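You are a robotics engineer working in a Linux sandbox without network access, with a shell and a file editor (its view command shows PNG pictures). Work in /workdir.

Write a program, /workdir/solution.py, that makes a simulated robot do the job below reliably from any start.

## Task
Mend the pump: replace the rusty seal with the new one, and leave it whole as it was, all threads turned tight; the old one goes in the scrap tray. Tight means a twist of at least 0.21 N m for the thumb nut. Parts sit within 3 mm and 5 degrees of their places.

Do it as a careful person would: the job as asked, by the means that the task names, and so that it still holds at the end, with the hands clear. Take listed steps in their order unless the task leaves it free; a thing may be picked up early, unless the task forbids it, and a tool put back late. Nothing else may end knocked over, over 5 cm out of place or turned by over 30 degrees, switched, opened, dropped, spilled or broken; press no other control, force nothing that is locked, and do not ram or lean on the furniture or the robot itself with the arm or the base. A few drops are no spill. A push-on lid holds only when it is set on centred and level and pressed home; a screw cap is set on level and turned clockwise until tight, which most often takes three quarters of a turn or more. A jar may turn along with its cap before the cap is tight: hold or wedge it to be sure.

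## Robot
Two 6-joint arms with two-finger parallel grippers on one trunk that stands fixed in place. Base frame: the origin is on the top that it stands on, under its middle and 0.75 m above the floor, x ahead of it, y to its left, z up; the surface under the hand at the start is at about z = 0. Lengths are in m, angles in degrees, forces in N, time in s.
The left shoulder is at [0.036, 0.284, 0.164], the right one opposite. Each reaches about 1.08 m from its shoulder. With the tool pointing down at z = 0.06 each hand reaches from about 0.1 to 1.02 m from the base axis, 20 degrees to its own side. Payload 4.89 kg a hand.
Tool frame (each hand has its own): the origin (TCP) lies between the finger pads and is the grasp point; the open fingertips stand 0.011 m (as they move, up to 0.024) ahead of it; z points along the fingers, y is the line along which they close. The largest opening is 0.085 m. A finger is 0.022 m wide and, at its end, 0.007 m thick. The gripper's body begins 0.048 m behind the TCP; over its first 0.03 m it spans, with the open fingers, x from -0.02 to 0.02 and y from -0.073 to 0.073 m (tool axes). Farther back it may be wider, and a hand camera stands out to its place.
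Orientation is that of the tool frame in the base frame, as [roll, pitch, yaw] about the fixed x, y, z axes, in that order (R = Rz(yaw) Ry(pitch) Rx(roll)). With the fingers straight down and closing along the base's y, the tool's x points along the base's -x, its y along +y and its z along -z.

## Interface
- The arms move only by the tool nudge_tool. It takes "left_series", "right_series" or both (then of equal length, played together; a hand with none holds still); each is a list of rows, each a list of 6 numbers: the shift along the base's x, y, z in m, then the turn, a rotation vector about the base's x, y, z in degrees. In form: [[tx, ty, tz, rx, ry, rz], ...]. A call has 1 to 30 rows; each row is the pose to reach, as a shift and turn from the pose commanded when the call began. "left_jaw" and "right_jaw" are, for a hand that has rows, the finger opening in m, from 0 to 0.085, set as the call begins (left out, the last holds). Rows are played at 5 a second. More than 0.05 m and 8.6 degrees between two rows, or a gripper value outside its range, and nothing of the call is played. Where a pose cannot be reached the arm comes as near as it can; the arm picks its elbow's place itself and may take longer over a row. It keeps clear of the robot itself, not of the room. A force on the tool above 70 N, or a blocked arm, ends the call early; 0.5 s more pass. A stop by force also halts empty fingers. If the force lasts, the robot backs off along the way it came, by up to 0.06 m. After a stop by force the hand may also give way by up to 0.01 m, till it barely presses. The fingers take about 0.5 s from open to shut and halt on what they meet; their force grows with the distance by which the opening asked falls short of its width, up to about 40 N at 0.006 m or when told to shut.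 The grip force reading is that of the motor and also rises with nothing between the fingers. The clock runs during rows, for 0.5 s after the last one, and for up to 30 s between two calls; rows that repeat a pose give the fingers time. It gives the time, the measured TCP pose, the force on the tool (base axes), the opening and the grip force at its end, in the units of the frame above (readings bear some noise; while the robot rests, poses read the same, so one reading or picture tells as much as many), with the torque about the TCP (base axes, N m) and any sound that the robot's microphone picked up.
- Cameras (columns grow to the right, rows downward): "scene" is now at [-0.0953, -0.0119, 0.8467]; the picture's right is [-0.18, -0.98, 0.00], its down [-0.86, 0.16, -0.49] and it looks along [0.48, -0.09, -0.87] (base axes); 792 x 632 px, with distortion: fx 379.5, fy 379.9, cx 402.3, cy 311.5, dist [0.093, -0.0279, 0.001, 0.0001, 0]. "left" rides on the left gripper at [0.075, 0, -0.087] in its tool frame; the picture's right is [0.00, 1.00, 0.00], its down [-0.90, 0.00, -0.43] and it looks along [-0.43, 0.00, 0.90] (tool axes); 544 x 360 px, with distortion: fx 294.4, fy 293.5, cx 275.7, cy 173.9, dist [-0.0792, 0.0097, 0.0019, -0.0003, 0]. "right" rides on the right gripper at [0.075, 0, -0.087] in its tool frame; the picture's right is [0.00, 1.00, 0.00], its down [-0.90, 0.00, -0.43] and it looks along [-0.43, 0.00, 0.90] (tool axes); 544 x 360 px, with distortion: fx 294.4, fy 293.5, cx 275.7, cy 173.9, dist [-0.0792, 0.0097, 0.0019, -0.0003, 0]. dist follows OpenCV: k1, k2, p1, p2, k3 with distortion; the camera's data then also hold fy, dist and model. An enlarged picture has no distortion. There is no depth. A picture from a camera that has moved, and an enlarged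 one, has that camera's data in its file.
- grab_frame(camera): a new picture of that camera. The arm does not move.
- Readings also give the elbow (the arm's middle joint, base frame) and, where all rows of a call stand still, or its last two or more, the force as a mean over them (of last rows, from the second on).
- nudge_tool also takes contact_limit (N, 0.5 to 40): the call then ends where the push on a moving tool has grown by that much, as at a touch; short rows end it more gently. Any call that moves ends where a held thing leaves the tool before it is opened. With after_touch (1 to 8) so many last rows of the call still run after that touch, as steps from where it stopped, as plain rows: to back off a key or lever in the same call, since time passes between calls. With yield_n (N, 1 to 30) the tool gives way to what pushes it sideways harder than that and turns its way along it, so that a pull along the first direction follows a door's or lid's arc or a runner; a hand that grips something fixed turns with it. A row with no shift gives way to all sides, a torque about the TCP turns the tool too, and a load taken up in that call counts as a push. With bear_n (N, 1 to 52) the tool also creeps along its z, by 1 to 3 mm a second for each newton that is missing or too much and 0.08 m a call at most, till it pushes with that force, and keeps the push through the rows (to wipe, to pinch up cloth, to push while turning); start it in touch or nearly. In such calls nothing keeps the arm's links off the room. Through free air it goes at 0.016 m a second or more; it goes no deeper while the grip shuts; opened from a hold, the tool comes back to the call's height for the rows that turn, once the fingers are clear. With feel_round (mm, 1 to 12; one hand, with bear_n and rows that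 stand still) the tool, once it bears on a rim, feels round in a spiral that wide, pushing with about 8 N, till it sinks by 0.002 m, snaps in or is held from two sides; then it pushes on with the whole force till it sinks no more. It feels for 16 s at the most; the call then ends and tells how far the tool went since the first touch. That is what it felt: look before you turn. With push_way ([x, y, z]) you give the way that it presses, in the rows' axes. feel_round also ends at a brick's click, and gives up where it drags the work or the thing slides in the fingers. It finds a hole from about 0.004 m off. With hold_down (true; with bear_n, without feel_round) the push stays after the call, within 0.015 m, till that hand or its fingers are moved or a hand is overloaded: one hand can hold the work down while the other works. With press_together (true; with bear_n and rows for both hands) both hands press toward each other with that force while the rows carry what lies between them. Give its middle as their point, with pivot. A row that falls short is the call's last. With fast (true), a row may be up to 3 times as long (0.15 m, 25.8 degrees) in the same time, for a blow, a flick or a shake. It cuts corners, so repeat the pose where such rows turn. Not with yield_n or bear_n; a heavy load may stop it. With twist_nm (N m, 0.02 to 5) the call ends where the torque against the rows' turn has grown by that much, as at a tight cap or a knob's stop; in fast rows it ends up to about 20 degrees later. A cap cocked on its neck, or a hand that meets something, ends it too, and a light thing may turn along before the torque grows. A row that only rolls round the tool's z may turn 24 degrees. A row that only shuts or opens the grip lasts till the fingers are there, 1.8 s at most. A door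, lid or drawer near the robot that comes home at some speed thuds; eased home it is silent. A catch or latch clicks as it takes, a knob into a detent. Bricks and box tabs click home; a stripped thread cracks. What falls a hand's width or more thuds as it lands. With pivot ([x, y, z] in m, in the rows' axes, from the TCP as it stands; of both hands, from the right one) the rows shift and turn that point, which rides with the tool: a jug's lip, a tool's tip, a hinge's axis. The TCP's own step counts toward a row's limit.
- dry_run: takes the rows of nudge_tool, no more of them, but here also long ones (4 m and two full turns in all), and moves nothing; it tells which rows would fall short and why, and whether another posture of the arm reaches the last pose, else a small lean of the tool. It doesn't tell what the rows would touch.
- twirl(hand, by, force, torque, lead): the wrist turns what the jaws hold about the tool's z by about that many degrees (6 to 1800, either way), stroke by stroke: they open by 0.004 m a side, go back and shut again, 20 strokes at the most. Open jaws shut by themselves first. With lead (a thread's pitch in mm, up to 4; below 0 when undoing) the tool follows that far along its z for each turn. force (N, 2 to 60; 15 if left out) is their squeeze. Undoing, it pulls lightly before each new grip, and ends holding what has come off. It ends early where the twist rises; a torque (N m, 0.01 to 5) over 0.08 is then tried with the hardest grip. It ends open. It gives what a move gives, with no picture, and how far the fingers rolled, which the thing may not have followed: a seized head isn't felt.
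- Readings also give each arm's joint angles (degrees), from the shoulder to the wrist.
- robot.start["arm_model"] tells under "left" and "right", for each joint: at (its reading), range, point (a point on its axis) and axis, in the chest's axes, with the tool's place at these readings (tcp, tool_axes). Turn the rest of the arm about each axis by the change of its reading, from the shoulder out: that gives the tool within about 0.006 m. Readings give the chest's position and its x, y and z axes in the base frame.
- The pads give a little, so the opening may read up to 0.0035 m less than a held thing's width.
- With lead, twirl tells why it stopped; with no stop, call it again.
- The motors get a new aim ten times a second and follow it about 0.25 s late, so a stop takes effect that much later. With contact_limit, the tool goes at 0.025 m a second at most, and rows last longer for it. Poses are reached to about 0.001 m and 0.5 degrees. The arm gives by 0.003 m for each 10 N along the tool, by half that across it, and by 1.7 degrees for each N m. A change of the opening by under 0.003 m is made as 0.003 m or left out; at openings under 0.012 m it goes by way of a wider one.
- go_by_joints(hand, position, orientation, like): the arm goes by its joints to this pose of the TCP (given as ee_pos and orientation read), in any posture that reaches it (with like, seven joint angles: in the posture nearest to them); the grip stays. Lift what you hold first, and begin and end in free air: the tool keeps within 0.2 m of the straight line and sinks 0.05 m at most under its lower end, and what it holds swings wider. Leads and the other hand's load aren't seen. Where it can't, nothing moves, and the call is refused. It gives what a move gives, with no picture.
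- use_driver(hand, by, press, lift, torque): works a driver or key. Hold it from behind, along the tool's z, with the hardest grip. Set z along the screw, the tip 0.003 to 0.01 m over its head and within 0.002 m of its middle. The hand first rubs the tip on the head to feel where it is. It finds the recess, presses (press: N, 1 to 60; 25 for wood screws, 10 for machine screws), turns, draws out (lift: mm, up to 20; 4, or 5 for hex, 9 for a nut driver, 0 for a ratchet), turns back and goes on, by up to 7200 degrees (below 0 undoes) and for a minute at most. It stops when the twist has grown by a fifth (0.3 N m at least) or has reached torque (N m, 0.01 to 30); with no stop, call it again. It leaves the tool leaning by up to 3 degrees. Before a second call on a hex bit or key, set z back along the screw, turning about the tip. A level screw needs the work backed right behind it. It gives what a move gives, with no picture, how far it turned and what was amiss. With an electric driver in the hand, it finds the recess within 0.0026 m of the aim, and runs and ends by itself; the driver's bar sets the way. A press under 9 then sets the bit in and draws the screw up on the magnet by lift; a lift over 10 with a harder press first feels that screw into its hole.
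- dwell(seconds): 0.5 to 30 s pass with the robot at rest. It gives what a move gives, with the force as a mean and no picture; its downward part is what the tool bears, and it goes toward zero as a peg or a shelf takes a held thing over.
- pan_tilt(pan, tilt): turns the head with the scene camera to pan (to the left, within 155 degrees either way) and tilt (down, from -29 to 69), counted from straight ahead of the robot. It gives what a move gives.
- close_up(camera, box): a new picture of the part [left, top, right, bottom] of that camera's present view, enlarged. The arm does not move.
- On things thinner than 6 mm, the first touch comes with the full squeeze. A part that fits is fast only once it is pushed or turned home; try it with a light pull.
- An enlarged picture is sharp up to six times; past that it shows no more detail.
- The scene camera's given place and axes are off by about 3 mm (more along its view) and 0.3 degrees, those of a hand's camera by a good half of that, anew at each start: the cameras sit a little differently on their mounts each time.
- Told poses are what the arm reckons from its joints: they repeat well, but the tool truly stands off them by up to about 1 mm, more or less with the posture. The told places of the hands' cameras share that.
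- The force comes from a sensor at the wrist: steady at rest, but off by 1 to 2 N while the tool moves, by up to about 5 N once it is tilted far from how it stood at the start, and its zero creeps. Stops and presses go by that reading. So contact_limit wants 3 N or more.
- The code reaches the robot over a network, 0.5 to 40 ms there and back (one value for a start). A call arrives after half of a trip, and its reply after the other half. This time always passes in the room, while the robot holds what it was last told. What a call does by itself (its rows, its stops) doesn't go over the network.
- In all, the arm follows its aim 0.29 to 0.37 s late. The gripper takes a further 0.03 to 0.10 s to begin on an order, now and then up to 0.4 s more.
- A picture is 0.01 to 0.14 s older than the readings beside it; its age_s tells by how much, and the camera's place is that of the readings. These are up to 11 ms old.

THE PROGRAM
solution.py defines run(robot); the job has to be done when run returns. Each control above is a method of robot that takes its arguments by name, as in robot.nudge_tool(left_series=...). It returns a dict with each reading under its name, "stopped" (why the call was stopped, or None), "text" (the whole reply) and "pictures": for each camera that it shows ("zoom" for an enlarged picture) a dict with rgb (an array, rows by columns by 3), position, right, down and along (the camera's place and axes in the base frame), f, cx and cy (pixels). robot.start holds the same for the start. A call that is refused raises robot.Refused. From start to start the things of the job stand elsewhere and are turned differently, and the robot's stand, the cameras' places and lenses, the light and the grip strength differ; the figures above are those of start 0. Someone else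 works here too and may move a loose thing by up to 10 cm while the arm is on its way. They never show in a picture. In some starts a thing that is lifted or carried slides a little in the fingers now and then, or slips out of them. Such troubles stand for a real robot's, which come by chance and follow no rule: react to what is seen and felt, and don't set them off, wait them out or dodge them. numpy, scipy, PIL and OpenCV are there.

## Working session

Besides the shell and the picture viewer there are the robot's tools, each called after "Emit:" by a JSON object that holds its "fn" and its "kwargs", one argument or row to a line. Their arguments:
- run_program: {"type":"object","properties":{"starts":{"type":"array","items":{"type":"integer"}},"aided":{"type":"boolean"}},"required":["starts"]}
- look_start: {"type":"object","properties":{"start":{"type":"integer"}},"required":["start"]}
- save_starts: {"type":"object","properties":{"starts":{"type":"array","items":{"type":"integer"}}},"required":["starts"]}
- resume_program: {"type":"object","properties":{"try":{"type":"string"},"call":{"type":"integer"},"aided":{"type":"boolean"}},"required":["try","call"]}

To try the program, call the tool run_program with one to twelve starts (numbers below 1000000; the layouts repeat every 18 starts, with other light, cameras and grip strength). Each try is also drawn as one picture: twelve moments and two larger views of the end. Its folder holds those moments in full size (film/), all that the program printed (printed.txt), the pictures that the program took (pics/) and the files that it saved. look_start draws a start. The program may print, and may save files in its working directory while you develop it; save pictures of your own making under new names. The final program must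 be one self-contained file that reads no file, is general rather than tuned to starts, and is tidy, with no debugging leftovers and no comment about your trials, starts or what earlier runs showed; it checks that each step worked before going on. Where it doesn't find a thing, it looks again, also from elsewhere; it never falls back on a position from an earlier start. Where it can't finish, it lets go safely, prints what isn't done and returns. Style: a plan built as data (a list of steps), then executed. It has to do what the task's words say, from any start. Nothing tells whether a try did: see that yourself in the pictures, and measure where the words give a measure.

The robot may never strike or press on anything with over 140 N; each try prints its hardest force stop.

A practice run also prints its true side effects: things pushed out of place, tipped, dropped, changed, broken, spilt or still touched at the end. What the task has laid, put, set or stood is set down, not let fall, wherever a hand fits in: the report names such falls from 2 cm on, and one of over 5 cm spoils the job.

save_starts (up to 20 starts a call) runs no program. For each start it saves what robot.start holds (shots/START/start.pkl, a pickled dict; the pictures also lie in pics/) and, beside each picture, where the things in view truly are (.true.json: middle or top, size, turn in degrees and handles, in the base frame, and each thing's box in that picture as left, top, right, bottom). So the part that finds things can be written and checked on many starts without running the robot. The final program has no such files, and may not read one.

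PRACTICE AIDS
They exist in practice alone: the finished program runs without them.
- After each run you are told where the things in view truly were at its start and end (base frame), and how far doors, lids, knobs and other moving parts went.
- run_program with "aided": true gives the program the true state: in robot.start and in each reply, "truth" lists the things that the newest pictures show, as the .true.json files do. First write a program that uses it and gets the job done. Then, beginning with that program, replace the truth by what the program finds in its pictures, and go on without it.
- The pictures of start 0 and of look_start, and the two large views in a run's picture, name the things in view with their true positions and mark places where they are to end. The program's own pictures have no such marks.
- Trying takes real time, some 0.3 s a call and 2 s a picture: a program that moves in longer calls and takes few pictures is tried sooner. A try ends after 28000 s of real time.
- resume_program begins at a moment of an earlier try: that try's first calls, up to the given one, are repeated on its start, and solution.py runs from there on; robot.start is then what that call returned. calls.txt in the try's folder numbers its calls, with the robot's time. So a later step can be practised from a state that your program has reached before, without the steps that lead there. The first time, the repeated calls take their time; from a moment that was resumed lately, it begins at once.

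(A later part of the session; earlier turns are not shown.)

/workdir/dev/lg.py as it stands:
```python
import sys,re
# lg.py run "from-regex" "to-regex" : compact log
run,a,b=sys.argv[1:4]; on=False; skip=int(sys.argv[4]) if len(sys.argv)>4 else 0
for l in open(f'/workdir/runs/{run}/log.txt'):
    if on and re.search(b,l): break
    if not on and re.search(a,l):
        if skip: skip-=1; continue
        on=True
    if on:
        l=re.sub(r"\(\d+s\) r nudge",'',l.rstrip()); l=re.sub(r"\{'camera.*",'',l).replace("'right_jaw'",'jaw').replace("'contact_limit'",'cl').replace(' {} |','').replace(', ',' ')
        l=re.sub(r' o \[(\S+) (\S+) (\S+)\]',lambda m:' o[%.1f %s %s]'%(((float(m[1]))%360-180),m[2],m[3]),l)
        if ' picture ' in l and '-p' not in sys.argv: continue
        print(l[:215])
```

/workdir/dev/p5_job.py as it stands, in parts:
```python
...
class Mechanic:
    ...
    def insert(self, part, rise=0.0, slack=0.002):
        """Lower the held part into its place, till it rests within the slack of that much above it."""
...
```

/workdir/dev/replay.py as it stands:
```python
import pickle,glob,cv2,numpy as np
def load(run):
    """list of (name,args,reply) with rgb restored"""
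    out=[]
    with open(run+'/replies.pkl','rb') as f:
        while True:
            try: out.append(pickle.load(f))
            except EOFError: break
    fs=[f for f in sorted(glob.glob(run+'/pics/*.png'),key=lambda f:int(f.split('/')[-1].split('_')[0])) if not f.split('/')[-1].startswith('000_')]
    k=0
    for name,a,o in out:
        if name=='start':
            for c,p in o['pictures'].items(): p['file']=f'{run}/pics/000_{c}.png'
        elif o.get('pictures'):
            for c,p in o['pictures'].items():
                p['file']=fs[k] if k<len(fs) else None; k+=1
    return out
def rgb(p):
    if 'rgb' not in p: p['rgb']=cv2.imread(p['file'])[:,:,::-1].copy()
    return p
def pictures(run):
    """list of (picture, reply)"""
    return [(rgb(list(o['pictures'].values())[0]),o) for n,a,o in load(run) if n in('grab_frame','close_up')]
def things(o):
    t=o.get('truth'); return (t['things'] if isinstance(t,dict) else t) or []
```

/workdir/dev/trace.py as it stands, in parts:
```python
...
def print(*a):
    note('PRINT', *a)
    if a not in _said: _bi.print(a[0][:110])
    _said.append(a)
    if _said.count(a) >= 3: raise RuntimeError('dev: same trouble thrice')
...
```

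```bash
cd /workdir; for r in runs/012_*; do echo $r; grep -E "torque grew|confirm nut . True .* 16[01]\.[0-9]\] .* n [12][0-9][0-9] " $r/log.txt | awk '/torque/{f=1} f' | sed -E 's/.* (t=[0-9]+).* F (\[[^]]*\]) T (\[[^]]*\]) gap (\S+ \S+) q6 (\S+) STOP stopped in (row [0-9]+).*/\1 F \2 T \3 gap \4 q6 \5 \6/; s/ share.*TRUE//' ; done; python3 - <<'E'
import sys; sys.path.insert(0,'dev')
from replay import *
for n,a,o in load('runs/012_start2'):
    if 'torque grew' in (o.get('stopped') or ''): print(o['text'][:1500]); break
E
```

```text
runs/012_start0
t=883 F [1.5, -0.1, 0.4] T [0.08, 0.3, -0.33] gap 0.0256 40.2 q6 -7.0 row 19
   confirm nut 1 True [207.6, 98.7, 161.4] tilt 1.2 yaw -0.3 [0.207, 0.1, 0.169] tilt 0 yaw 90.0
t=1001 F [0.9, -1.0, 1.2] T [0.08, 0.11, -0.4] gap 0.026 40.2 q6 -26.1 row 17
   confirm nut 2 True [115.1, 152.9, 161.2] tilt 1.2 yaw -0.2 [0.114, 0.153, 0.169] tilt 0 yaw 120.0
t=1117 F [0.4, -0.6, 0.9] T [-0.05, 0.11, -0.37] gap 0.026 39.3 q6 -26.7 row 17
   confirm nut 3 True [114.3, 45.1, 161.5] tilt 1.2 yaw -0.1 [0.114, 0.046, 0.169] tilt 0 yaw 72.0
runs/012_start11
t=885 F [-0.8, 0.1, -1.8] T [0.16, -0.19, -0.3] gap 0.0255 45.8 q6 -8.8 row 19
   confirm nut 1 True [207.4, 49.0, 160.4] tilt 0.7 yaw -0.6 [0.207, 0.049, 0.169] tilt 0 yaw 89.0
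t=1005 F [-1.9, 0.8, -1.5] T [-0.07, -0.25, -0.39] gap 0.026 45.5 q6 -27.0 row 17
   confirm nut 2 True [114.5, 103.7, 160.5] tilt 1.2 yaw -0.4 [0.114, 0.104, 0.169] tilt 0 yaw 119.0
t=1122 F [-2.2, 2.1, -1.2] T [-0.23, -0.42, -0.37] gap 0.026 45.6 q6 -8.1 row 19
   confirm nut 3 True [113.7, -4.4, 161.2] tilt 0.7 yaw -0.3 [0.114, -0.004, 0.169] tilt 0 yaw 95.0
runs/012_start14
runs/012_start2
t=922 F [-0.3, -0.3, 0.1] T [0.11, 0.18, -0.25] gap 0.0257 42.7 q6 -7.3 row 19
t=926 F [-1.1, -0.2, -0.3] T [-0.01, -0.21, -0.24] gap 0.0281 43.1 q6 -166.5 row 3
t=929 F [-0.2, -0.2, -0.5] T [0.3, 0.21, -0.09] gap 0.0277 42.9 q6 -164.3 row 4
t=933 F [-0.7, 0.3, -0.2] T [0.19, -0.2, -0.26] gap 0.0261 42.5 q6 -143.8 row 4
   confirm nut 1 True [257.1, 100.1, 161.1] tilt 0.7 yaw -0.2 [0.257, 0.1, 0.169] tilt 0 yaw 86.0
t=1086 F [-0.5, 0.0, -0.5] T [0.15, -0.2, -0.3] gap 0.0261 42.7 q6 -28.1 row 17
   confirm nut 2 True [164.3, 153.7, 161.0] tilt 1.1 yaw -0.2 [0.164, 0.154, 0.169] tilt 0 yaw 117.0
t=1197 F [-1.1, 0.3, -0.4] T [0.08, -0.3, -0.26] gap 0.0261 42.8 q6 -7.7 row 19
   confirm nut 3 True [164.0, 46.1, 161.3] tilt 0.5 yaw -0.0 [0.164, 0.046, 0.169] tilt 0 yaw 91.0
runs/012_start21
t=935 F [-0.2, 0.4, 0.7] T [0.0, -0.11, -0.35] gap 0.026 40.6 q6 -7.5 row 19
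   confirm nut 1 True [257.1, 149.8, 161.0] tilt 0.8 yaw -0.1 [0.257, 0.15, 0.169] tilt 0 yaw 88.0
t=1053 F [-0.2, -0.8, 0.6] T [0.02, -0.05, -0.4] gap 0.026 40.6 q6 -18.2 row 18
   confirm nut 2 True [163.7, 203.7, 161.1] tilt 1.3 yaw -0.1 [0.164, 0.204, 0.169] tilt 0 yaw 109.0
t=1169 F [-0.8, 0.3, 0.4] T [-0.07, -0.07, -0.39] gap 0.026 41.0 q6 -19.0 row 18
   confirm nut 3 True [163.8, 95.8, 161.3] tilt 0.8 yaw -0.1 [0.164, 0.096, 0.169] tilt 0 yaw 61.0
runs/012_start5
t=894 F [-0.6, 0.1, -0.2] T [0.05, -0.06, -0.39] gap 0.0257 46.7 q6 -5.6 row 19
   confirm nut 1 True [257.1, 100.4, 161.0] tilt 0.2 yaw 0.1 [0.257, 0.1, 0.169] tilt 0 yaw 83.0
t=1011 F [-0.7, 0.1, -0.2] T [0.02, -0.06, -0.36] gap 0.0261 46.9 q6 -27.7 row 17
   confirm nut 2 True [164.3, 154.2, 161.0] tilt 1.3 yaw 0.1 [0.164, 0.154, 0.169] tilt 0 yaw 117.0
t=1127 F [-0.8, 0.9, 0.0] T [0.0, -0.21, -0.3] gap 0.0257 46.8 q6 -11.4 row 18
   confirm nut 3 True [164.1, 46.5, 160.7] tilt 0.6 yaw 0.1 [0.164, 0.046, 0.169] tilt 0 yaw 95.0
time: 921.5
left_ee_pos: [0.2, 0.9003, 0.4498]
left_orientation: [179.8, 0.1, -150.7]
left_ft_force: [0.3, -1.2, 0.7]
left_ft_torque: [0.16, 0.05, 0.01]
left_finger_gap: 0.0851
left_finger_force: 0.0
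left_joint angles: [-89.3, 0.4, 0.0, 74.5, 75.1, 90.0, -60.0]
left_elbow: [0.0669, 0.4231, 0.589]
right_ee_pos: [0.2569, 0.1, 0.1878]
right_orientation: [179.9, 0.0, -117.4]
right_ft_force: [-0.3, -0.3, 0.1]
right_ft_torque: [0.11, 0.18, -0.25]
right_finger_gap: 0.0257
right_finger_force: 42.7
right_joint angles: [55.2, 10.6, 0.0, 102.2, 112.7, 89.9, -7.3]
right_elbow: [0.0991, -0.3519, 0.582]
right joints allow a turn about the tool's z of: [180.0, -160.0]
chest position: [-0.0001, -0.0001, 0.1639]
chest axes: [[1.0, 0.0, 0.0], [0.0, 1.0, 0.0], [0.0, 0.0, 1.0]]
stopped in row 19 (right hand): the torque grew by the amount asked; the commanded pose is now the measured one
```

```bash
cd /workdir; for r in runs/012_*; do echo $r; awk '/^STEP/{s=$0} /contact_limit.: 8/{ if (s!=p) printf "\n  %s:", s; p=s; match($0,/p \[[^]]*\]/); printf " %s", substr($0,RSTART+2,RLENGTH-2)}' $r/log.txt; echo; done; for r in 012_start0 012_start21; do python3 dev/lg.py $r "STEP pull off" "chose.*\] yaw 180 lean 0 dry.*XXX|STEP take out the imp" | grep -A12 grasped | cut -c1-150;  python3 dev/lg.py $r "STEP press on" "STEP fit" | grep -A7 "cl: 8" | cut -c1-150; done
```

```text
runs/012_start0

  STEP fit the new seal: [0.145, 0.0995, 0.1519] [0.145, 0.0995, 0.1515]
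  STEP fit the impeller: [0.1461, 0.0997, 0.1713]
  STEP press on the shaft cap: [0.1451, 0.0996, 0.1857]
  STEP fit the diffuser: [0.146, 0.0998, 0.1793]
  STEP fit the cover: [0.1455, 0.0996, 0.2061]
  STEP screw nut 1 tight: [0.2069, 0.0992, 0.1954]
  STEP screw nut 2 tight: [0.1145, 0.1524, 0.1952]
  STEP screw nut 3 tight: [0.1141, 0.0453, 0.195]
runs/012_start11

  STEP fit the new seal: [0.1456, 0.0499, 0.1516] [0.1456, 0.0499, 0.1516]
  STEP fit the impeller: [0.1447, 0.0502, 0.1715]
  STEP press on the shaft cap: [0.1449, 0.0497, 0.1857]
  STEP fit the diffuser: [0.1452, 0.05, 0.1792]
  STEP fit the cover: [0.1452, 0.05, 0.2057]
  STEP screw nut 1 tight: [0.2071, 0.0494, 0.1955]
  STEP screw nut 2 tight: [0.1144, 0.1033, 0.1954]
  STEP screw nut 3 tight: [0.1136, -0.0039, 0.1953]
runs/012_start14

runs/012_start2

  STEP fit the new seal: [0.1952, 0.1001, 0.1522] [0.1952, 0.1001, 0.1521]
  STEP fit the impeller: [0.1954, 0.1002, 0.1723]
  STEP press on the shaft cap: [0.1956, 0.0997, 0.185]
  STEP fit the diffuser: [0.1951, 0.1003, 0.1796]
  STEP fit the cover: [0.1946, 0.1004, 0.2084]
  STEP screw nut 1 tight: [0.2569, 0.1002, 0.204] [0.2574, 0.1004, 0.2047] [0.2577, 0.1007, 0.2054] [0.257, 0.1006, 0.205] [0.2567, 0.0995, 0.1955]
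  STEP screw nut 2 tight: [0.1639, 0.1538, 0.2046] [0.1642, 0.1545, 0.2051] [0.1649, 0.1549, 0.2057] [0.1643, 0.1559, 0.2056] [0.1636, 0.1535, 0.204] [0.164, 0.1526, 0.1954]
  STEP screw nut 3 tight: [0.1635, 0.0455, 0.1951]
runs/012_start21

  STEP fit the new seal: [0.1944, 0.1496, 0.1521] [0.1944, 0.1496, 0.1519]
  STEP fit the impeller: [0.1938, 0.1495, 0.1707]
  STEP press on the shaft cap: [0.1953, 0.1501, 0.1899]
  STEP fit the diffuser: [0.1947, 0.15, 0.1791]
  STEP fit the cover: [0.1947, 0.1499, 0.2063]
  STEP screw nut 1 tight: [0.2569, 0.1496, 0.1956]
  STEP screw nut 2 tight: [0.1641, 0.2034, 0.1954]
  STEP screw nut 3 tight: [0.1643, 0.0962, 0.195]
runs/012_start5

  STEP fit the new seal: [0.1957, 0.1008, 0.1527] [0.1955, 0.1008, 0.1518]
  STEP fit the impeller: [0.1945, 0.1005, 0.1712]
  STEP press on the shaft cap: [0.195, 0.1002, 0.1853]
  STEP fit the diffuser: [0.1959, 0.1009, 0.1792]
  STEP fit the cover: [0.1956, 0.1004, 0.2058]
  STEP screw nut 1 tight: [0.2571, 0.1002, 0.1956]
  STEP screw nut 2 tight: [0.1644, 0.1538, 0.1949]
  STEP screw nut 3 tight: [0.1642, 0.0466, 0.1955]
   grasped shaft cap [0.8 -0.1 26.9] tilt 179.6
  #293 t=469 n=3 p [0.1462 0.0993 0.184] o[-0.4 -0.1 179.9] F [1.2 5.8 -6.7] T [0.18 -0.08 0.03] gap 0.02 39.5 q6 65.8
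  #294 t=470 n=3 p [0.1462 0.0993 0.184] o[-0.4 -0.1 179.9] F [1.1 6.6 -9.5] T [0.19 -0.14 0.01] gap 0.02 39.8 q6 65.8
  #295 t=471 n=3 p [0.1462 0.0993 0.184] o[-0.4 -0.1 179.9] F [1.4 7.1 -11.7] T [0.24 -0.13 0.02] gap 0.02 40.3 q6 65.8
  #296 t=473 n=3 p [0.1462 0.0993 0.184] o[-0.4 -0.1 179.9] F [1.7 7.7 -14.5] T [0.24 -0.14 0.03] gap 0.02 39.8 q6 65.8
  #297 t=474 n=3 p [0.1462 0.0993 0.184] o[-0.4 -0.1 179.9] F [1.9 8.3 -16.3] T [0.28 -0.14 0.03] gap 0.02 40.5 q6 65.8
  #298 t=475 n=3 p [0.1462 0.0992 0.1841] o[-0.4 -0.1 179.9] F [2.4 8.8 -18.8] T [0.3 -0.13 0.03] gap 0.02 39.4 q6 65.8
  #299 t=476 n=3 p [0.1463 0.0991 0.1927] o[-0.3 -0.2 179.9] F [-0.4 -1.3 0.4] T [0.2 -0.07 0.02] gap 0.02 39.9 q6 65.8 ['heard: pop']
  #300 t=479 n=10 {cl: 15} | p [0.1458 0.0987 0.2425] o[-0.3 -0.2 179.9] F [-0.6 -0.2 0.2] T [0.05 -0.09 0.01] gap 0.02 39.6 q6 65.8
   chose [370.9 -33.9 27.0] yaw 180 lean 0 dry 60
  #303 t=482 n=8 p [0.3713 -0.0344 0.2426] o[-0.3 -0.2 179.9] F [0.1 -0.6 1.2] T [0.08 0.0 0.01] gap 0.02 39.7 q6 35.3
  #304 t=483 n=6 p [0.3713 -0.0345 0.0773] o[-0.3 -0.2 179.9] F [0.2 -0.1 1.1] T [0.02 0.03 0.01] gap 0.02 40.0 q6 35.3
   grip shaft cap [-1.1 -0.2 29.5] tilt 178.4 steady 0.65 slid 0.75 n 69 slid at [-1.1 -0.2 29.5] world [372.4 -34.5 48.1] TRUE [0.37 -0.034 0.058] ti
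  #519 t=695 n=18 {cl: 8} | p [0.1451 0.0996 0.1857] o[-0.1 -0.5 179.8] F [0.4 -0.2 2.1] T [0.08 0.01 0.02] gap 0.02 39.7 q6 65.9 STOP stopped in row 
  #520 t=698 n=15 {cl: 40} | p [0.1456 0.0993 0.1804] o[-0.1 -0.4 179.8] F [0.9 -0.5 2.0] T [0.09 0.06 0.03] gap 0.02 39.8 q6 65.9 STOP stopped in row
  #521 t=699 n=2 p [0.1456 0.0993 0.1804] o[0.0 -0.4 179.8] F [0.8 -0.8 1.8] T [0.06 0.0 0.03] gap 0.02 39.7 q6 65.9
  #522 t=701 n=3 p [0.1457 0.0993 0.1805] o[0.0 -0.4 179.8] F [1.1 0.3 -4.9] T [0.03 0.05 0.02] gap 0.02 39.4 q6 65.9
  #523 t=702 n=1 p [0.1457 0.0993 0.1804] o[0.0 -0.4 179.8] F [0.3 -0.6 0.3] T [0.0 0.04 0.02] gap 0.02 39.9 q6 65.9
  #524 t=703 n=1 {jaw: 0.033600000000000005} | p [0.1457 0.0994 0.1807] o[0.0 -0.4 -179.9] F [0.0 -0.4 0.5] T [0.08 -0.01 0.03] gap 0.034 0.1 q6 65.6
  #525 t=704 n=5 p [0.1455 0.0995 0.2403] o[0.0 -0.4 -179.9] F [0.2 -0.1 -0.5] T [0.04 0.02 0.0] gap 0.034 0.2 q6 65.6
  #528 t=707 n=10 p [0.1455 0.0991 0.2403] o[0.1 -0.4 -114.8] F [-0.4 0.3 0.2] T [-0.03 -0.05 0.0] gap 0.034 0.1 q6 0.7
   grasped shaft cap [-0.0 -0.1 26.9] tilt 179.9
  #349 t=526 n=3 p [0.1946 0.1497 0.1841] o[0.1 0.1 180.0] F [-0.2 0.6 -5.8] T [-0.06 -0.06 0.01] gap 0.0199 41.0 q6 63.5
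  #350 t=527 n=3 p [0.1946 0.1498 0.1841] o[0.1 0.1 180.0] F [-0.4 0.4 -9.4] T [-0.02 -0.08 0.0] gap 0.0199 40.6 q6 63.5
  #351 t=528 n=3 p [0.1946 0.1498 0.1841] o[0.1 0.1 180.0] F [-0.4 0.7 -12.5] T [-0.04 -0.08 0.01] gap 0.0199 40.5 q6 63.5
  #352 t=530 n=3 p [0.1948 0.1497 0.1893] o[0.1 0.1 180.0] F [-0.5 -0.1 0.2] T [0.0 -0.06 -0.03] gap 0.0199 41.5 q6 63.5 ['heard: pop']
  #353 t=532 n=10 {cl: 15} | p [0.1948 0.1497 0.2397] o[0.1 0.1 180.0] F [-0.2 0.0 0.2] T [-0.01 -0.01 -0.01] gap 0.0199 40.9 q6 63.5
   chose [369.9 -33.9 26.9] yaw 180 lean 0 dry 83
  #356 t=535 n=8 p [0.3701 -0.0342 0.2395] o[0.4 0.1 180.0] F [-0.4 0.3 0.2] T [-0.06 -0.03 -0.01] gap 0.0196 41.2 q6 35.6
  #357 t=536 n=6 p [0.3701 -0.0341 0.0765] o[0.1 0.1 -180.0] F [-0.3 0.2 0.0] T [-0.04 -0.04 -0.01] gap 0.0196 41.4 q6 35.6
   grip shaft cap [-2.6 -0.3 29.3] tilt 178.5 steady 0.74 slid 0.92 n 66 slid at [-2.6 -0.3 29.3] world [372.6 -34.3 47.2] TRUE [0.371 -0.034 0.058] t
  #359 t=539 n=8 {cl: 5} | p [0.3699 -0.034 0.0395] o[0.1 0.1 -180.0] F [-0.2 0.2 0.3] T [-0.04 -0.01 0.0] gap 0.0196 40.9 q6 35.6
  #360 t=541 n=11 {cl: 4} | p [0.3701 -0.0339 0.0259] o[0.1 0.1 -180.0] F [-0.2 0.3 1.6] T [0.0 -0.03 0.02] gap 0.0196 40.6 q6 35.6 STOP stopped in ro
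  #361 t=542 n=1 {jaw: 0.033600000000000005} | p [0.3701 -0.034 0.0259] o[0.1 0.1 -180.0] F [-0.4 0.2 0.9] T [-0.03 -0.04 0.02] gap 0.0333 0.2 q6 35.6
  #541 t=743 n=18 {cl: 8} | p [0.1953 0.1501 0.1899] o[0.3 -1.3 -179.9] F [1.6 -1.7 1.6] T [-0.11 -0.1 0.01] gap 0.0196 40.8 q6 62.9 STOP stopped in r
  #542 t=747 n=15 {cl: 40} | p [0.1955 0.1497 0.1806] o[0.0 -1.0 -180.0] F [1.8 -2.9 0.8] T [-0.12 -0.07 0.01] gap 0.0196 41.0 q6 63.0 STOP stopped in
  #543 t=748 n=2 p [0.1955 0.1496 0.1807] o[-0.1 -0.9 -180.0] F [4.2 -0.5 0.0] T [-0.05 -0.1 -0.01] gap 0.0196 41.0 q6 63.1
  #544 t=749 n=3 p [0.1955 0.1496 0.1807] o[-0.1 -0.9 -180.0] F [4.7 1.1 -4.7] T [-0.01 -0.1 0.0] gap 0.0196 40.9 q6 63.0
  #545 t=750 n=1 p [0.1955 0.1496 0.1807] o[-0.1 -0.9 -180.0] F [4.2 -0.2 -0.3] T [-0.04 -0.09 0.02] gap 0.0196 40.9 q6 63.0
  #546 t=752 n=1 {jaw: 0.033600000000000005} | p [0.1956 0.1496 0.1807] o[-0.1 -1.0 -180.0] F [-0.4 0.1 0.8] T [-0.03 -0.06 0.01] gap 0.0333 0.1 q6 63
  #547 t=753 n=6 p [0.1957 0.15 0.2403] o[-0.1 -1.0 -180.0] F [-0.3 0.1 -0.1] T [-0.04 -0.04 -0.03] gap 0.0333 0.2 q6 62.9
  #550 t=756 n=10 p [0.1951 0.1501 0.2406] o[-0.1 -0.1 -115.0] F [-0.1 -0.1 0.1] T [0.01 -0.03 -0.01] gap 0.0333 0.0 q6 -1.7
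```

```bash
cd /workdir; grep -h "heard" runs/012_*/log.txt | sed -E 's/.* (t=[0-9]+).*n=[0-9]+ (\{[^}]*\}).* p (\[[^]]*\]).*(heard.*)/\1 \2 \3 \4/' | cut -c1-120; for r in runs/012_*; do grep -B1 "heard: pop" $r/log.txt | head -1 | sed -E 's/.* F (\[[^]]*\]).*/\1/'; done; grep -l "left the tool" runs/0{08,09,10}*/log.txt; for f in $(grep -l "left the tool" runs/0{09,10}*/log.txt); do echo $f; grep -B4 -A1 "left the tool" $f | cut -c1-200; done
```

```text
t=476 {} [0.1463, 0.0991, 0.1927] heard: pop']
t=698 {'contact_limit': 40} [0.1456, 0.0993, 0.1804] heard: snap']
t=472 {} [0.1456, 0.05, 0.1888] heard: pop']
t=697 {'contact_limit': 40} [0.145, 0.05, 0.181] heard: snap']
t=467 {} [0.1451, 0.0003, 0.1918] heard: pop']
t=450 {} [0.1951, 0.1, 0.1892] heard: pop']
t=660 {'contact_limit': 40} [0.1957, 0.0997, 0.1808] heard: snap']
t=530 {} [0.1948, 0.1497, 0.1893] heard: pop']
t=747 {'contact_limit': 40} [0.1955, 0.1497, 0.1806] heard: snap']
t=466 {} [0.1949, 0.1001, 0.1896] heard: pop']
t=706 {'contact_limit': 40} [0.1956, 0.1, 0.1812] heard: snap']
[2.4, 8.8, -18.8]
[-0.4, 0.8, -13.8]
[4.3, 2.0, -18.2]
[0.6, 0.5, -16.1]
[-0.4, 0.7, -12.5]
[0.1, 0.6, -15.5]
runs/008_start7/log.txt
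runs/008_start9/log.txt
runs/009_start30/log.txt
runs/010_start42/log.txt
runs/009_start30/log.txt
    seal [0.075, 0.145, 0.006] 147.0 0 err [ 0.2 -0.4 -0.7] [-0.1 -0.1 -0. ]
  #53 t=58(3s) r nudge n=1 {'right_jaw': 0.0} | p [0.0752, 0.1445, 0.0257] o [-180.0, 0.1, 180.0] F [-0.5, -0.7, 1.6] T [-0.01, -0.03, 0.0] gap 0.0251 40.9 q6 74.8
  #54 picture 17 close_up {'camera': 'right', 'box': [190, 160, 360, 300]}
    seal [0.075, 0.145, 0.006] 147.0 0 err [ 0.2 -0.5 -0.3] [-0.  -0.1 -0. ]
  #55 t=60(5s) r nudge n=7 {} | p [0.0752, 0.1442, 0.2313] o [179.9, 0.1, 180.0] F [0.2, -0.1, 0.1] T [0.01, 0.04, -0.01] gap 0.0 33.1 q6 74.8 STOP stopped in row 6 (right hand): the held thing left t
  #56 picture 18 close_up {'camera': 'right', 'box': [190, 160, 360, 300]}
runs/010_start42/log.txt
LIFT 3
  #75 t=107(10s) r nudge n=7 {} | p [0.4746, -0.1196, 0.2703] o [180.0, -0.2, 179.8] F [0.7, 0.0, -0.4] T [0.0, 0.1, -0.01] gap 0.0239 43.2 q6 20.9
  #76 t=109(10s) r nudge n=9 {} | p [0.1941, 0.0992, 0.2701] o [-180.0, 0.0, 180.0] F [0.4, -0.3, -0.5] T [0.05, 0.06, 0.01] gap 0.0239 43.8 q6 61.0
  #77 t=111(10s) r nudge n=7 {} | p [0.4149, -0.0308, 0.2698] o [-180.0, -0.2, -179.9] F [0.5, 0.0, -0.4] T [-0.01, 0.07, 0.01] gap 0.0239 44.4 q6 32.8
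  #78 t=113(5s) r nudge n=7 {} | p [0.4146, -0.0304, 0.1411] o [-179.9, -0.2, -180.0] F [0.3, 0.3, -0.1] T [-0.04, 0.04, 0.01] gap 0.0 32.3 q6 32.9 STOP stopped in row 4 (right hand): the held thing l
LOST 3
```

```bash
cd /workdir; ls; ls dev; wc -l dev/p*.py; cat dev/build.sh; cat dev/p1_geom.py
```

```text
dev
pics
runs
shots
solution.py
start0
v
build.sh
e1.py
e2.py
e3.py
e4.py
e5.py
e6.py
e7.py
ed.py
ev.py
harness.py
lg.py
lib0.py
m008.py
mast.py
mock.py
mont.py
p1_geom.py
p2_vision.py
p3_hand.py
p4_bench.py
p5_job.py
replay.py
stats.py
t1.py
t2.py
t3.py
t4.py
t5.py
t6.py
t7.py
t_geom.py
trace.py
vis.py
  254 dev/p1_geom.py
  274 dev/p2_vision.py
  117 dev/p3_hand.py
  259 dev/p4_bench.py
  512 dev/p5_job.py
 1416 total
#!/bin/bash
# build.sh [extra footer files]  -> solution.py
cd /workdir; cat dev/p1_geom.py dev/p2_vision.py dev/p3_hand.py dev/p4_bench.py dev/p5_job.py "$@" > solution.py
"""Mend the pump: strip it, scrap the rusty seal, fit the new one and build the pump up again.

Lengths are in metres and angles in degrees, in the robot's base frame unless stated.
"""
import contextlib
import heapq
from dataclasses import dataclass, field

import cv2
import numpy as np
from scipy.spatial.transform import Rotation

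UP = np.array([0.0, 0.0, 1.0])


class Trouble(Exception):
    """Something could not be done."""


# ---------------------------------------------------------------- geometry

def unit(v):
    return v / np.maximum(np.linalg.norm(v, axis=-1, keepdims=True), 1e-12)


def wrap(angle, period=360.0):
    return (angle + period / 2) % period - period / 2


def heading(angle):
    """Level unit vector(s) at that azimuth."""
    a = np.radians(angle)
    return np.stack([np.cos(a), np.sin(a), np.zeros_like(a)], -1)


def azimuth(v):
    return np.degrees(np.arctan2(v[..., 1], v[..., 0]))


def turn(rotvec):
    return Rotation.from_rotvec(rotvec, degrees=True).as_matrix()


def turn_between(a, b):
    """Rotation vector that takes orientation a to orientation b."""
    return Rotation.from_matrix(b @ a.T).as_rotvec(degrees=True)


def swing(a, b):
    """Smallest rotation that takes direction a to direction b."""
    axis = np.cross(a, b)
    if np.linalg.norm(axis) < 1e-9:
        return np.eye(3) if a @ b > 0 else turn(180 * unit(np.cross(a, [0.6, 0.8, 0.1])))
    return turn(unit(axis) * np.degrees(np.arctan2(np.linalg.norm(axis), a @ b)))


def tool_down(yaw, lean=0.0):
    """Tool pointing down with its camera towards azimuth yaw; lean tips the wrist that way."""
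    x, y = heading(yaw), heading(yaw - 90.0)
    return turn(-lean * y) @ np.stack([x, y, -UP], 1)


def at_height(p, z):
    return np.array([p[0], p[1], z], float)


def gap_xy(a, b):
    return float(np.hypot(a[0] - b[0], a[1] - b[1]))


@dataclass
class Pose:
    p: np.ndarray
    R: np.ndarray = field(default_factory=lambda: np.eye(3))

    def __mul__(self, other):
        return Pose(self.p + self.R @ other.p, self.R @ other.R)

    def inverse(self):
        return Pose(-self.R.T @ self.p, self.R.T)

    def apply(self, points):
        return np.asarray(points) @ self.R.T + self.p

    def shifted(self, d):
        return Pose(self.p + d, self.R)

    def backed(self, distance):
        """The pose drawn back along its own z."""
        return self.shifted(-distance * self.R[:, 2])

    @property
    def yaw(self):
        return float(azimuth(self.R[:, 0]))

    @property
    def tilt(self):
        return float(np.degrees(np.arccos(np.clip(self.R[2, 2], -1, 1))))


def standing(p, yaw=0.0):
    return Pose(np.array(p, float), turn(yaw * UP))


# An obstacle is a function that gives the signed distance of points from a solid.

def outside(excess):
    return np.linalg.norm(np.maximum(excess, 0), axis=-1) + np.minimum(excess.max(-1), 0)


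def solid_box(pose, low, high):
    middle, half = (np.array(high) + low) / 2, (np.array(high) - low) / 2
    return lambda P: outside(np.abs((P - pose.p) @ pose.R - middle) - half)


def rings_mm(*rows):
    """A shape: upright rings, one a row, each as x, y, outer radius, bore radius, bottom and top."""
    return np.array(rows, float).reshape(-1, 6) / 1000


def solid_rings(shape, pose):
    x, y, radius, bore, low, high = shape.T

    def distance(P):
        Q = ((P - pose.p) @ pose.R)[..., None, :]
        r = np.hypot(Q[..., 0] - x, Q[..., 1] - y)
        across = np.maximum(r - radius, np.where(bore > 0, bore - r, -1))
        return outside(np.stack([across, np.maximum(low - Q[..., 2], Q[..., 2] - high)], -1)).min(-1)
    return distance


def rod_distance(P, a, b, radius):
    along = np.clip(((P - a) * (b - a)).sum(-1) / ((b - a) ** 2).sum(-1), 0, 1)
    return np.linalg.norm(P - a - along[..., None] * (b - a), axis=-1) - radius


def solid_rod(a, b, radius):
    return lambda P: rod_distance(P, np.asarray(a), np.asarray(b), radius)


def solid_tray(pose):
    outer = solid_box(pose, (-0.06, -0.05, 0), (0.06, 0.05, 0.028))
    hollow = solid_box(pose, (-0.055, -0.045, 0.004), (0.055, 0.045, 1))
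    return lambda P: np.maximum(outer(P), -hollow(P))


def solid_easel(pose):
    """The leaflet: a board that leans back from its front edge, whose right end is at pose."""
    def distance(P):
        x, y, z = np.moveaxis((P - pose.p) @ pose.R, -1, 0)
        return np.maximum.reduce([0.574 * z - 0.819 * x, z - 0.27, -y, y - 0.43, x - 0.2])
    return distance


MAST = [solid_rings(rings_mm((0, 0, 48, 0, 0, 90)), standing([0, 0, 0])),
        solid_box(standing([0, 0, 0]), (-0.12, -0.027, 0.085), (0.071, 0.027, 0.118)),
        solid_rod((0, 0, 0.11), (-0.15, 0, 0.75), 0.02)]


# ---------------------------------------------------------------- the arms' shape

def tip_reach(gap):
    """How far the fingertips stand ahead of the TCP at that opening."""
    return float(np.interp(gap, [0.0, 0.02, 0.04, 0.06, 0.085], [0.024, 0.0235, 0.022, 0.0185, 0.011]))


def gripper_balls(gap):
    """Balls (x, y, z, radius), in tool axes, that wrap the fingers, the gripper and its camera."""
    tip, half = tip_reach(gap), gap / 2
    balls = [(0, 0, z, 0.042) for z in (-0.11, -0.135, -0.16, -0.185)]
    balls += [(0.078, 0, -0.099, 0.022), (0.052, 0, -0.112, 0.018), (0, 0, -0.085, 0.028)]
    for side in (-1, 1):
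        for x in (-0.007, 0.007):
            balls += [(x, side * (half + 0.0035), tip - 0.004, 0.004),
                      (x, side * (half + 0.006), tip - 0.013, 0.007),
                      (x * 0.7, side * (half + 0.009), tip - 0.028, 0.010)]
        balls += [(0, side * (half + 0.013), tip - 0.046, 0.016),
                  (0, side * (half / 2 + 0.032), tip - 0.067, 0.02),
                  (0, side * (half / 3 + 0.042), tip - 0.088, 0.02)]
    return np.array(balls)


class ArmShape:
    """Kinematics and bulk of one arm, with its elbow up."""
    UPPER, FORE, SIDE, WRIST, TOOL, SHOULDER_Z = 0.425, 0.392, 0.134, 0.1, 0.2422, 0.164

    def __init__(self, start, side):
        self.sign = 1.0 if side == "right" else -1.0
        self.base = at_height(start["arm_model"][side]["point"][0], self.SHOULDER_Z)

    def axes(self, p, z):
        """The arm's forward and sideways directions, and the axis of its last joint but one."""
        d = p - self.TOOL * z - self.base
        radius = np.maximum(np.hypot(d[..., 0], d[..., 1]), self.SIDE + 1e-6)
        forward = heading(azimuth(d) - self.sign * np.degrees(np.arcsin(self.SIDE / radius)))
        aside = self.sign * np.cross(UP, forward)
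        return forward, aside, self.sign * unit(np.cross(z, aside))

    def roll(self, pose):
        """Angle of the last joint about the tool's z; zero is the middle of its range."""
        z, home = pose.R[:, 2], -self.axes(pose.p, pose.R[:, 2])[2]
        return float(np.degrees(np.arctan2(np.cross(home, pose.R[:, 0]) @ z, home @ pose.R[:, 0])))

    def rolled(self, p, z, roll):
        x = turn(roll * z) @ -self.axes(p, z)[2]
        return Pose(p, np.stack([x, np.cross(z, x), z], 1))

    def links(self, p, z):
        """For tool places p and directions z: the links as rods, and whether the arm gets there."""
        forward, aside, axis = self.axes(p, z)
        wrist3 = p - self.TOOL * z
        wrist2 = wrist3 - self.WRIST * axis
        wrist1 = wrist2 - 0.127 * aside
        out, up = ((wrist1 - self.base) * forward).sum(-1), wrist1[..., 2] - self.SHOULDER_Z
        span = np.hypot(out, up)
        spread = (self.UPPER ** 2 + span ** 2 - self.FORE ** 2) / (2 * self.UPPER * span)
        lean = np.arctan2(out, up) - np.arccos(np.clip(spread, -1, 1))
        elbow = self.base + self.UPPER * (np.sin(lean)[..., None] * forward + np.cos(lean)[..., None] * UP)
        base = np.broadcast_to(self.base, elbow.shape)
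        rods = [(base - 0.15 * UP, base + 0.01 * UP, 0.066),
                (base, base + 0.15 * aside, 0.06),
                (base + 0.138 * aside, elbow + 0.138 * aside, 0.05),
                (elbow, elbow + 0.15 * aside, 0.06),
                (elbow, wrist1, 0.04),
                (wrist1 - 0.012 * aside, wrist2, 0.042),
                (wrist2 - 0.02 * axis, wrist3, 0.042),
                (wrist3 - 0.02 * z, wrist3 + 0.06 * z, 0.042)]
        return rods, (span > 0.125) & (span < 0.8) & (out > 0.02) & (np.abs((z * aside).sum(-1)) < 0.95)

    def solids(self, pose, gap):
        rods, _ = self.links(pose.p, pose.R[:, 2])
        reach = max(0.05 + gap / 3, 0.1)
        return [solid_rod(*rod) for rod in rods] + [solid_rod(*pose.apply([[0, 0, -0.1], [0, 0, -0.07]]), reach)]

    def clearance(self, poses, gap, obstacles, load=None):
        """For each tool pose, the room between the arm and the bench, the obstacles or itself.

        The fingers are guided more finely than the rest, so their room counts five times over.
        """
        p, R = np.array([q.p for q in poses]), np.array([q.R for q in poses])
        rods, reachable = self.links(p, R[:, :, 2])
        balls = gripper_balls(gap) if load is None else np.vstack([gripper_balls(gap), load])
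        hand = p[:, None] + np.einsum("nij,kj->nki", R, balls[:, :3])
        points, radii = [hand], [balls[:, 3]]
        for (a, b, radius), count in zip(rods[1:], (3, 7, 3, 9, 4, 4, 3)):
            points.append(a[:, None] + np.linspace(0, 1, count)[:, None] * (b - a)[:, None])
            radii.append(np.full(count, radius))
        points, radii = np.concatenate(points, 1), np.concatenate(radii)
        distance = np.min([points[..., 2]] + [solid(points) for solid in obstacles], 0)
        least = np.where(reachable, ((distance - radii) * np.where(radii < 0.011, 5, 1)).min(1), -1.0)
        for a, b, radius in rods[:5]:
            least = np.minimum(least, (rod_distance(hand, a[:, None], b[:, None], radius) - balls[:, 3]).min(1))
        return least
```

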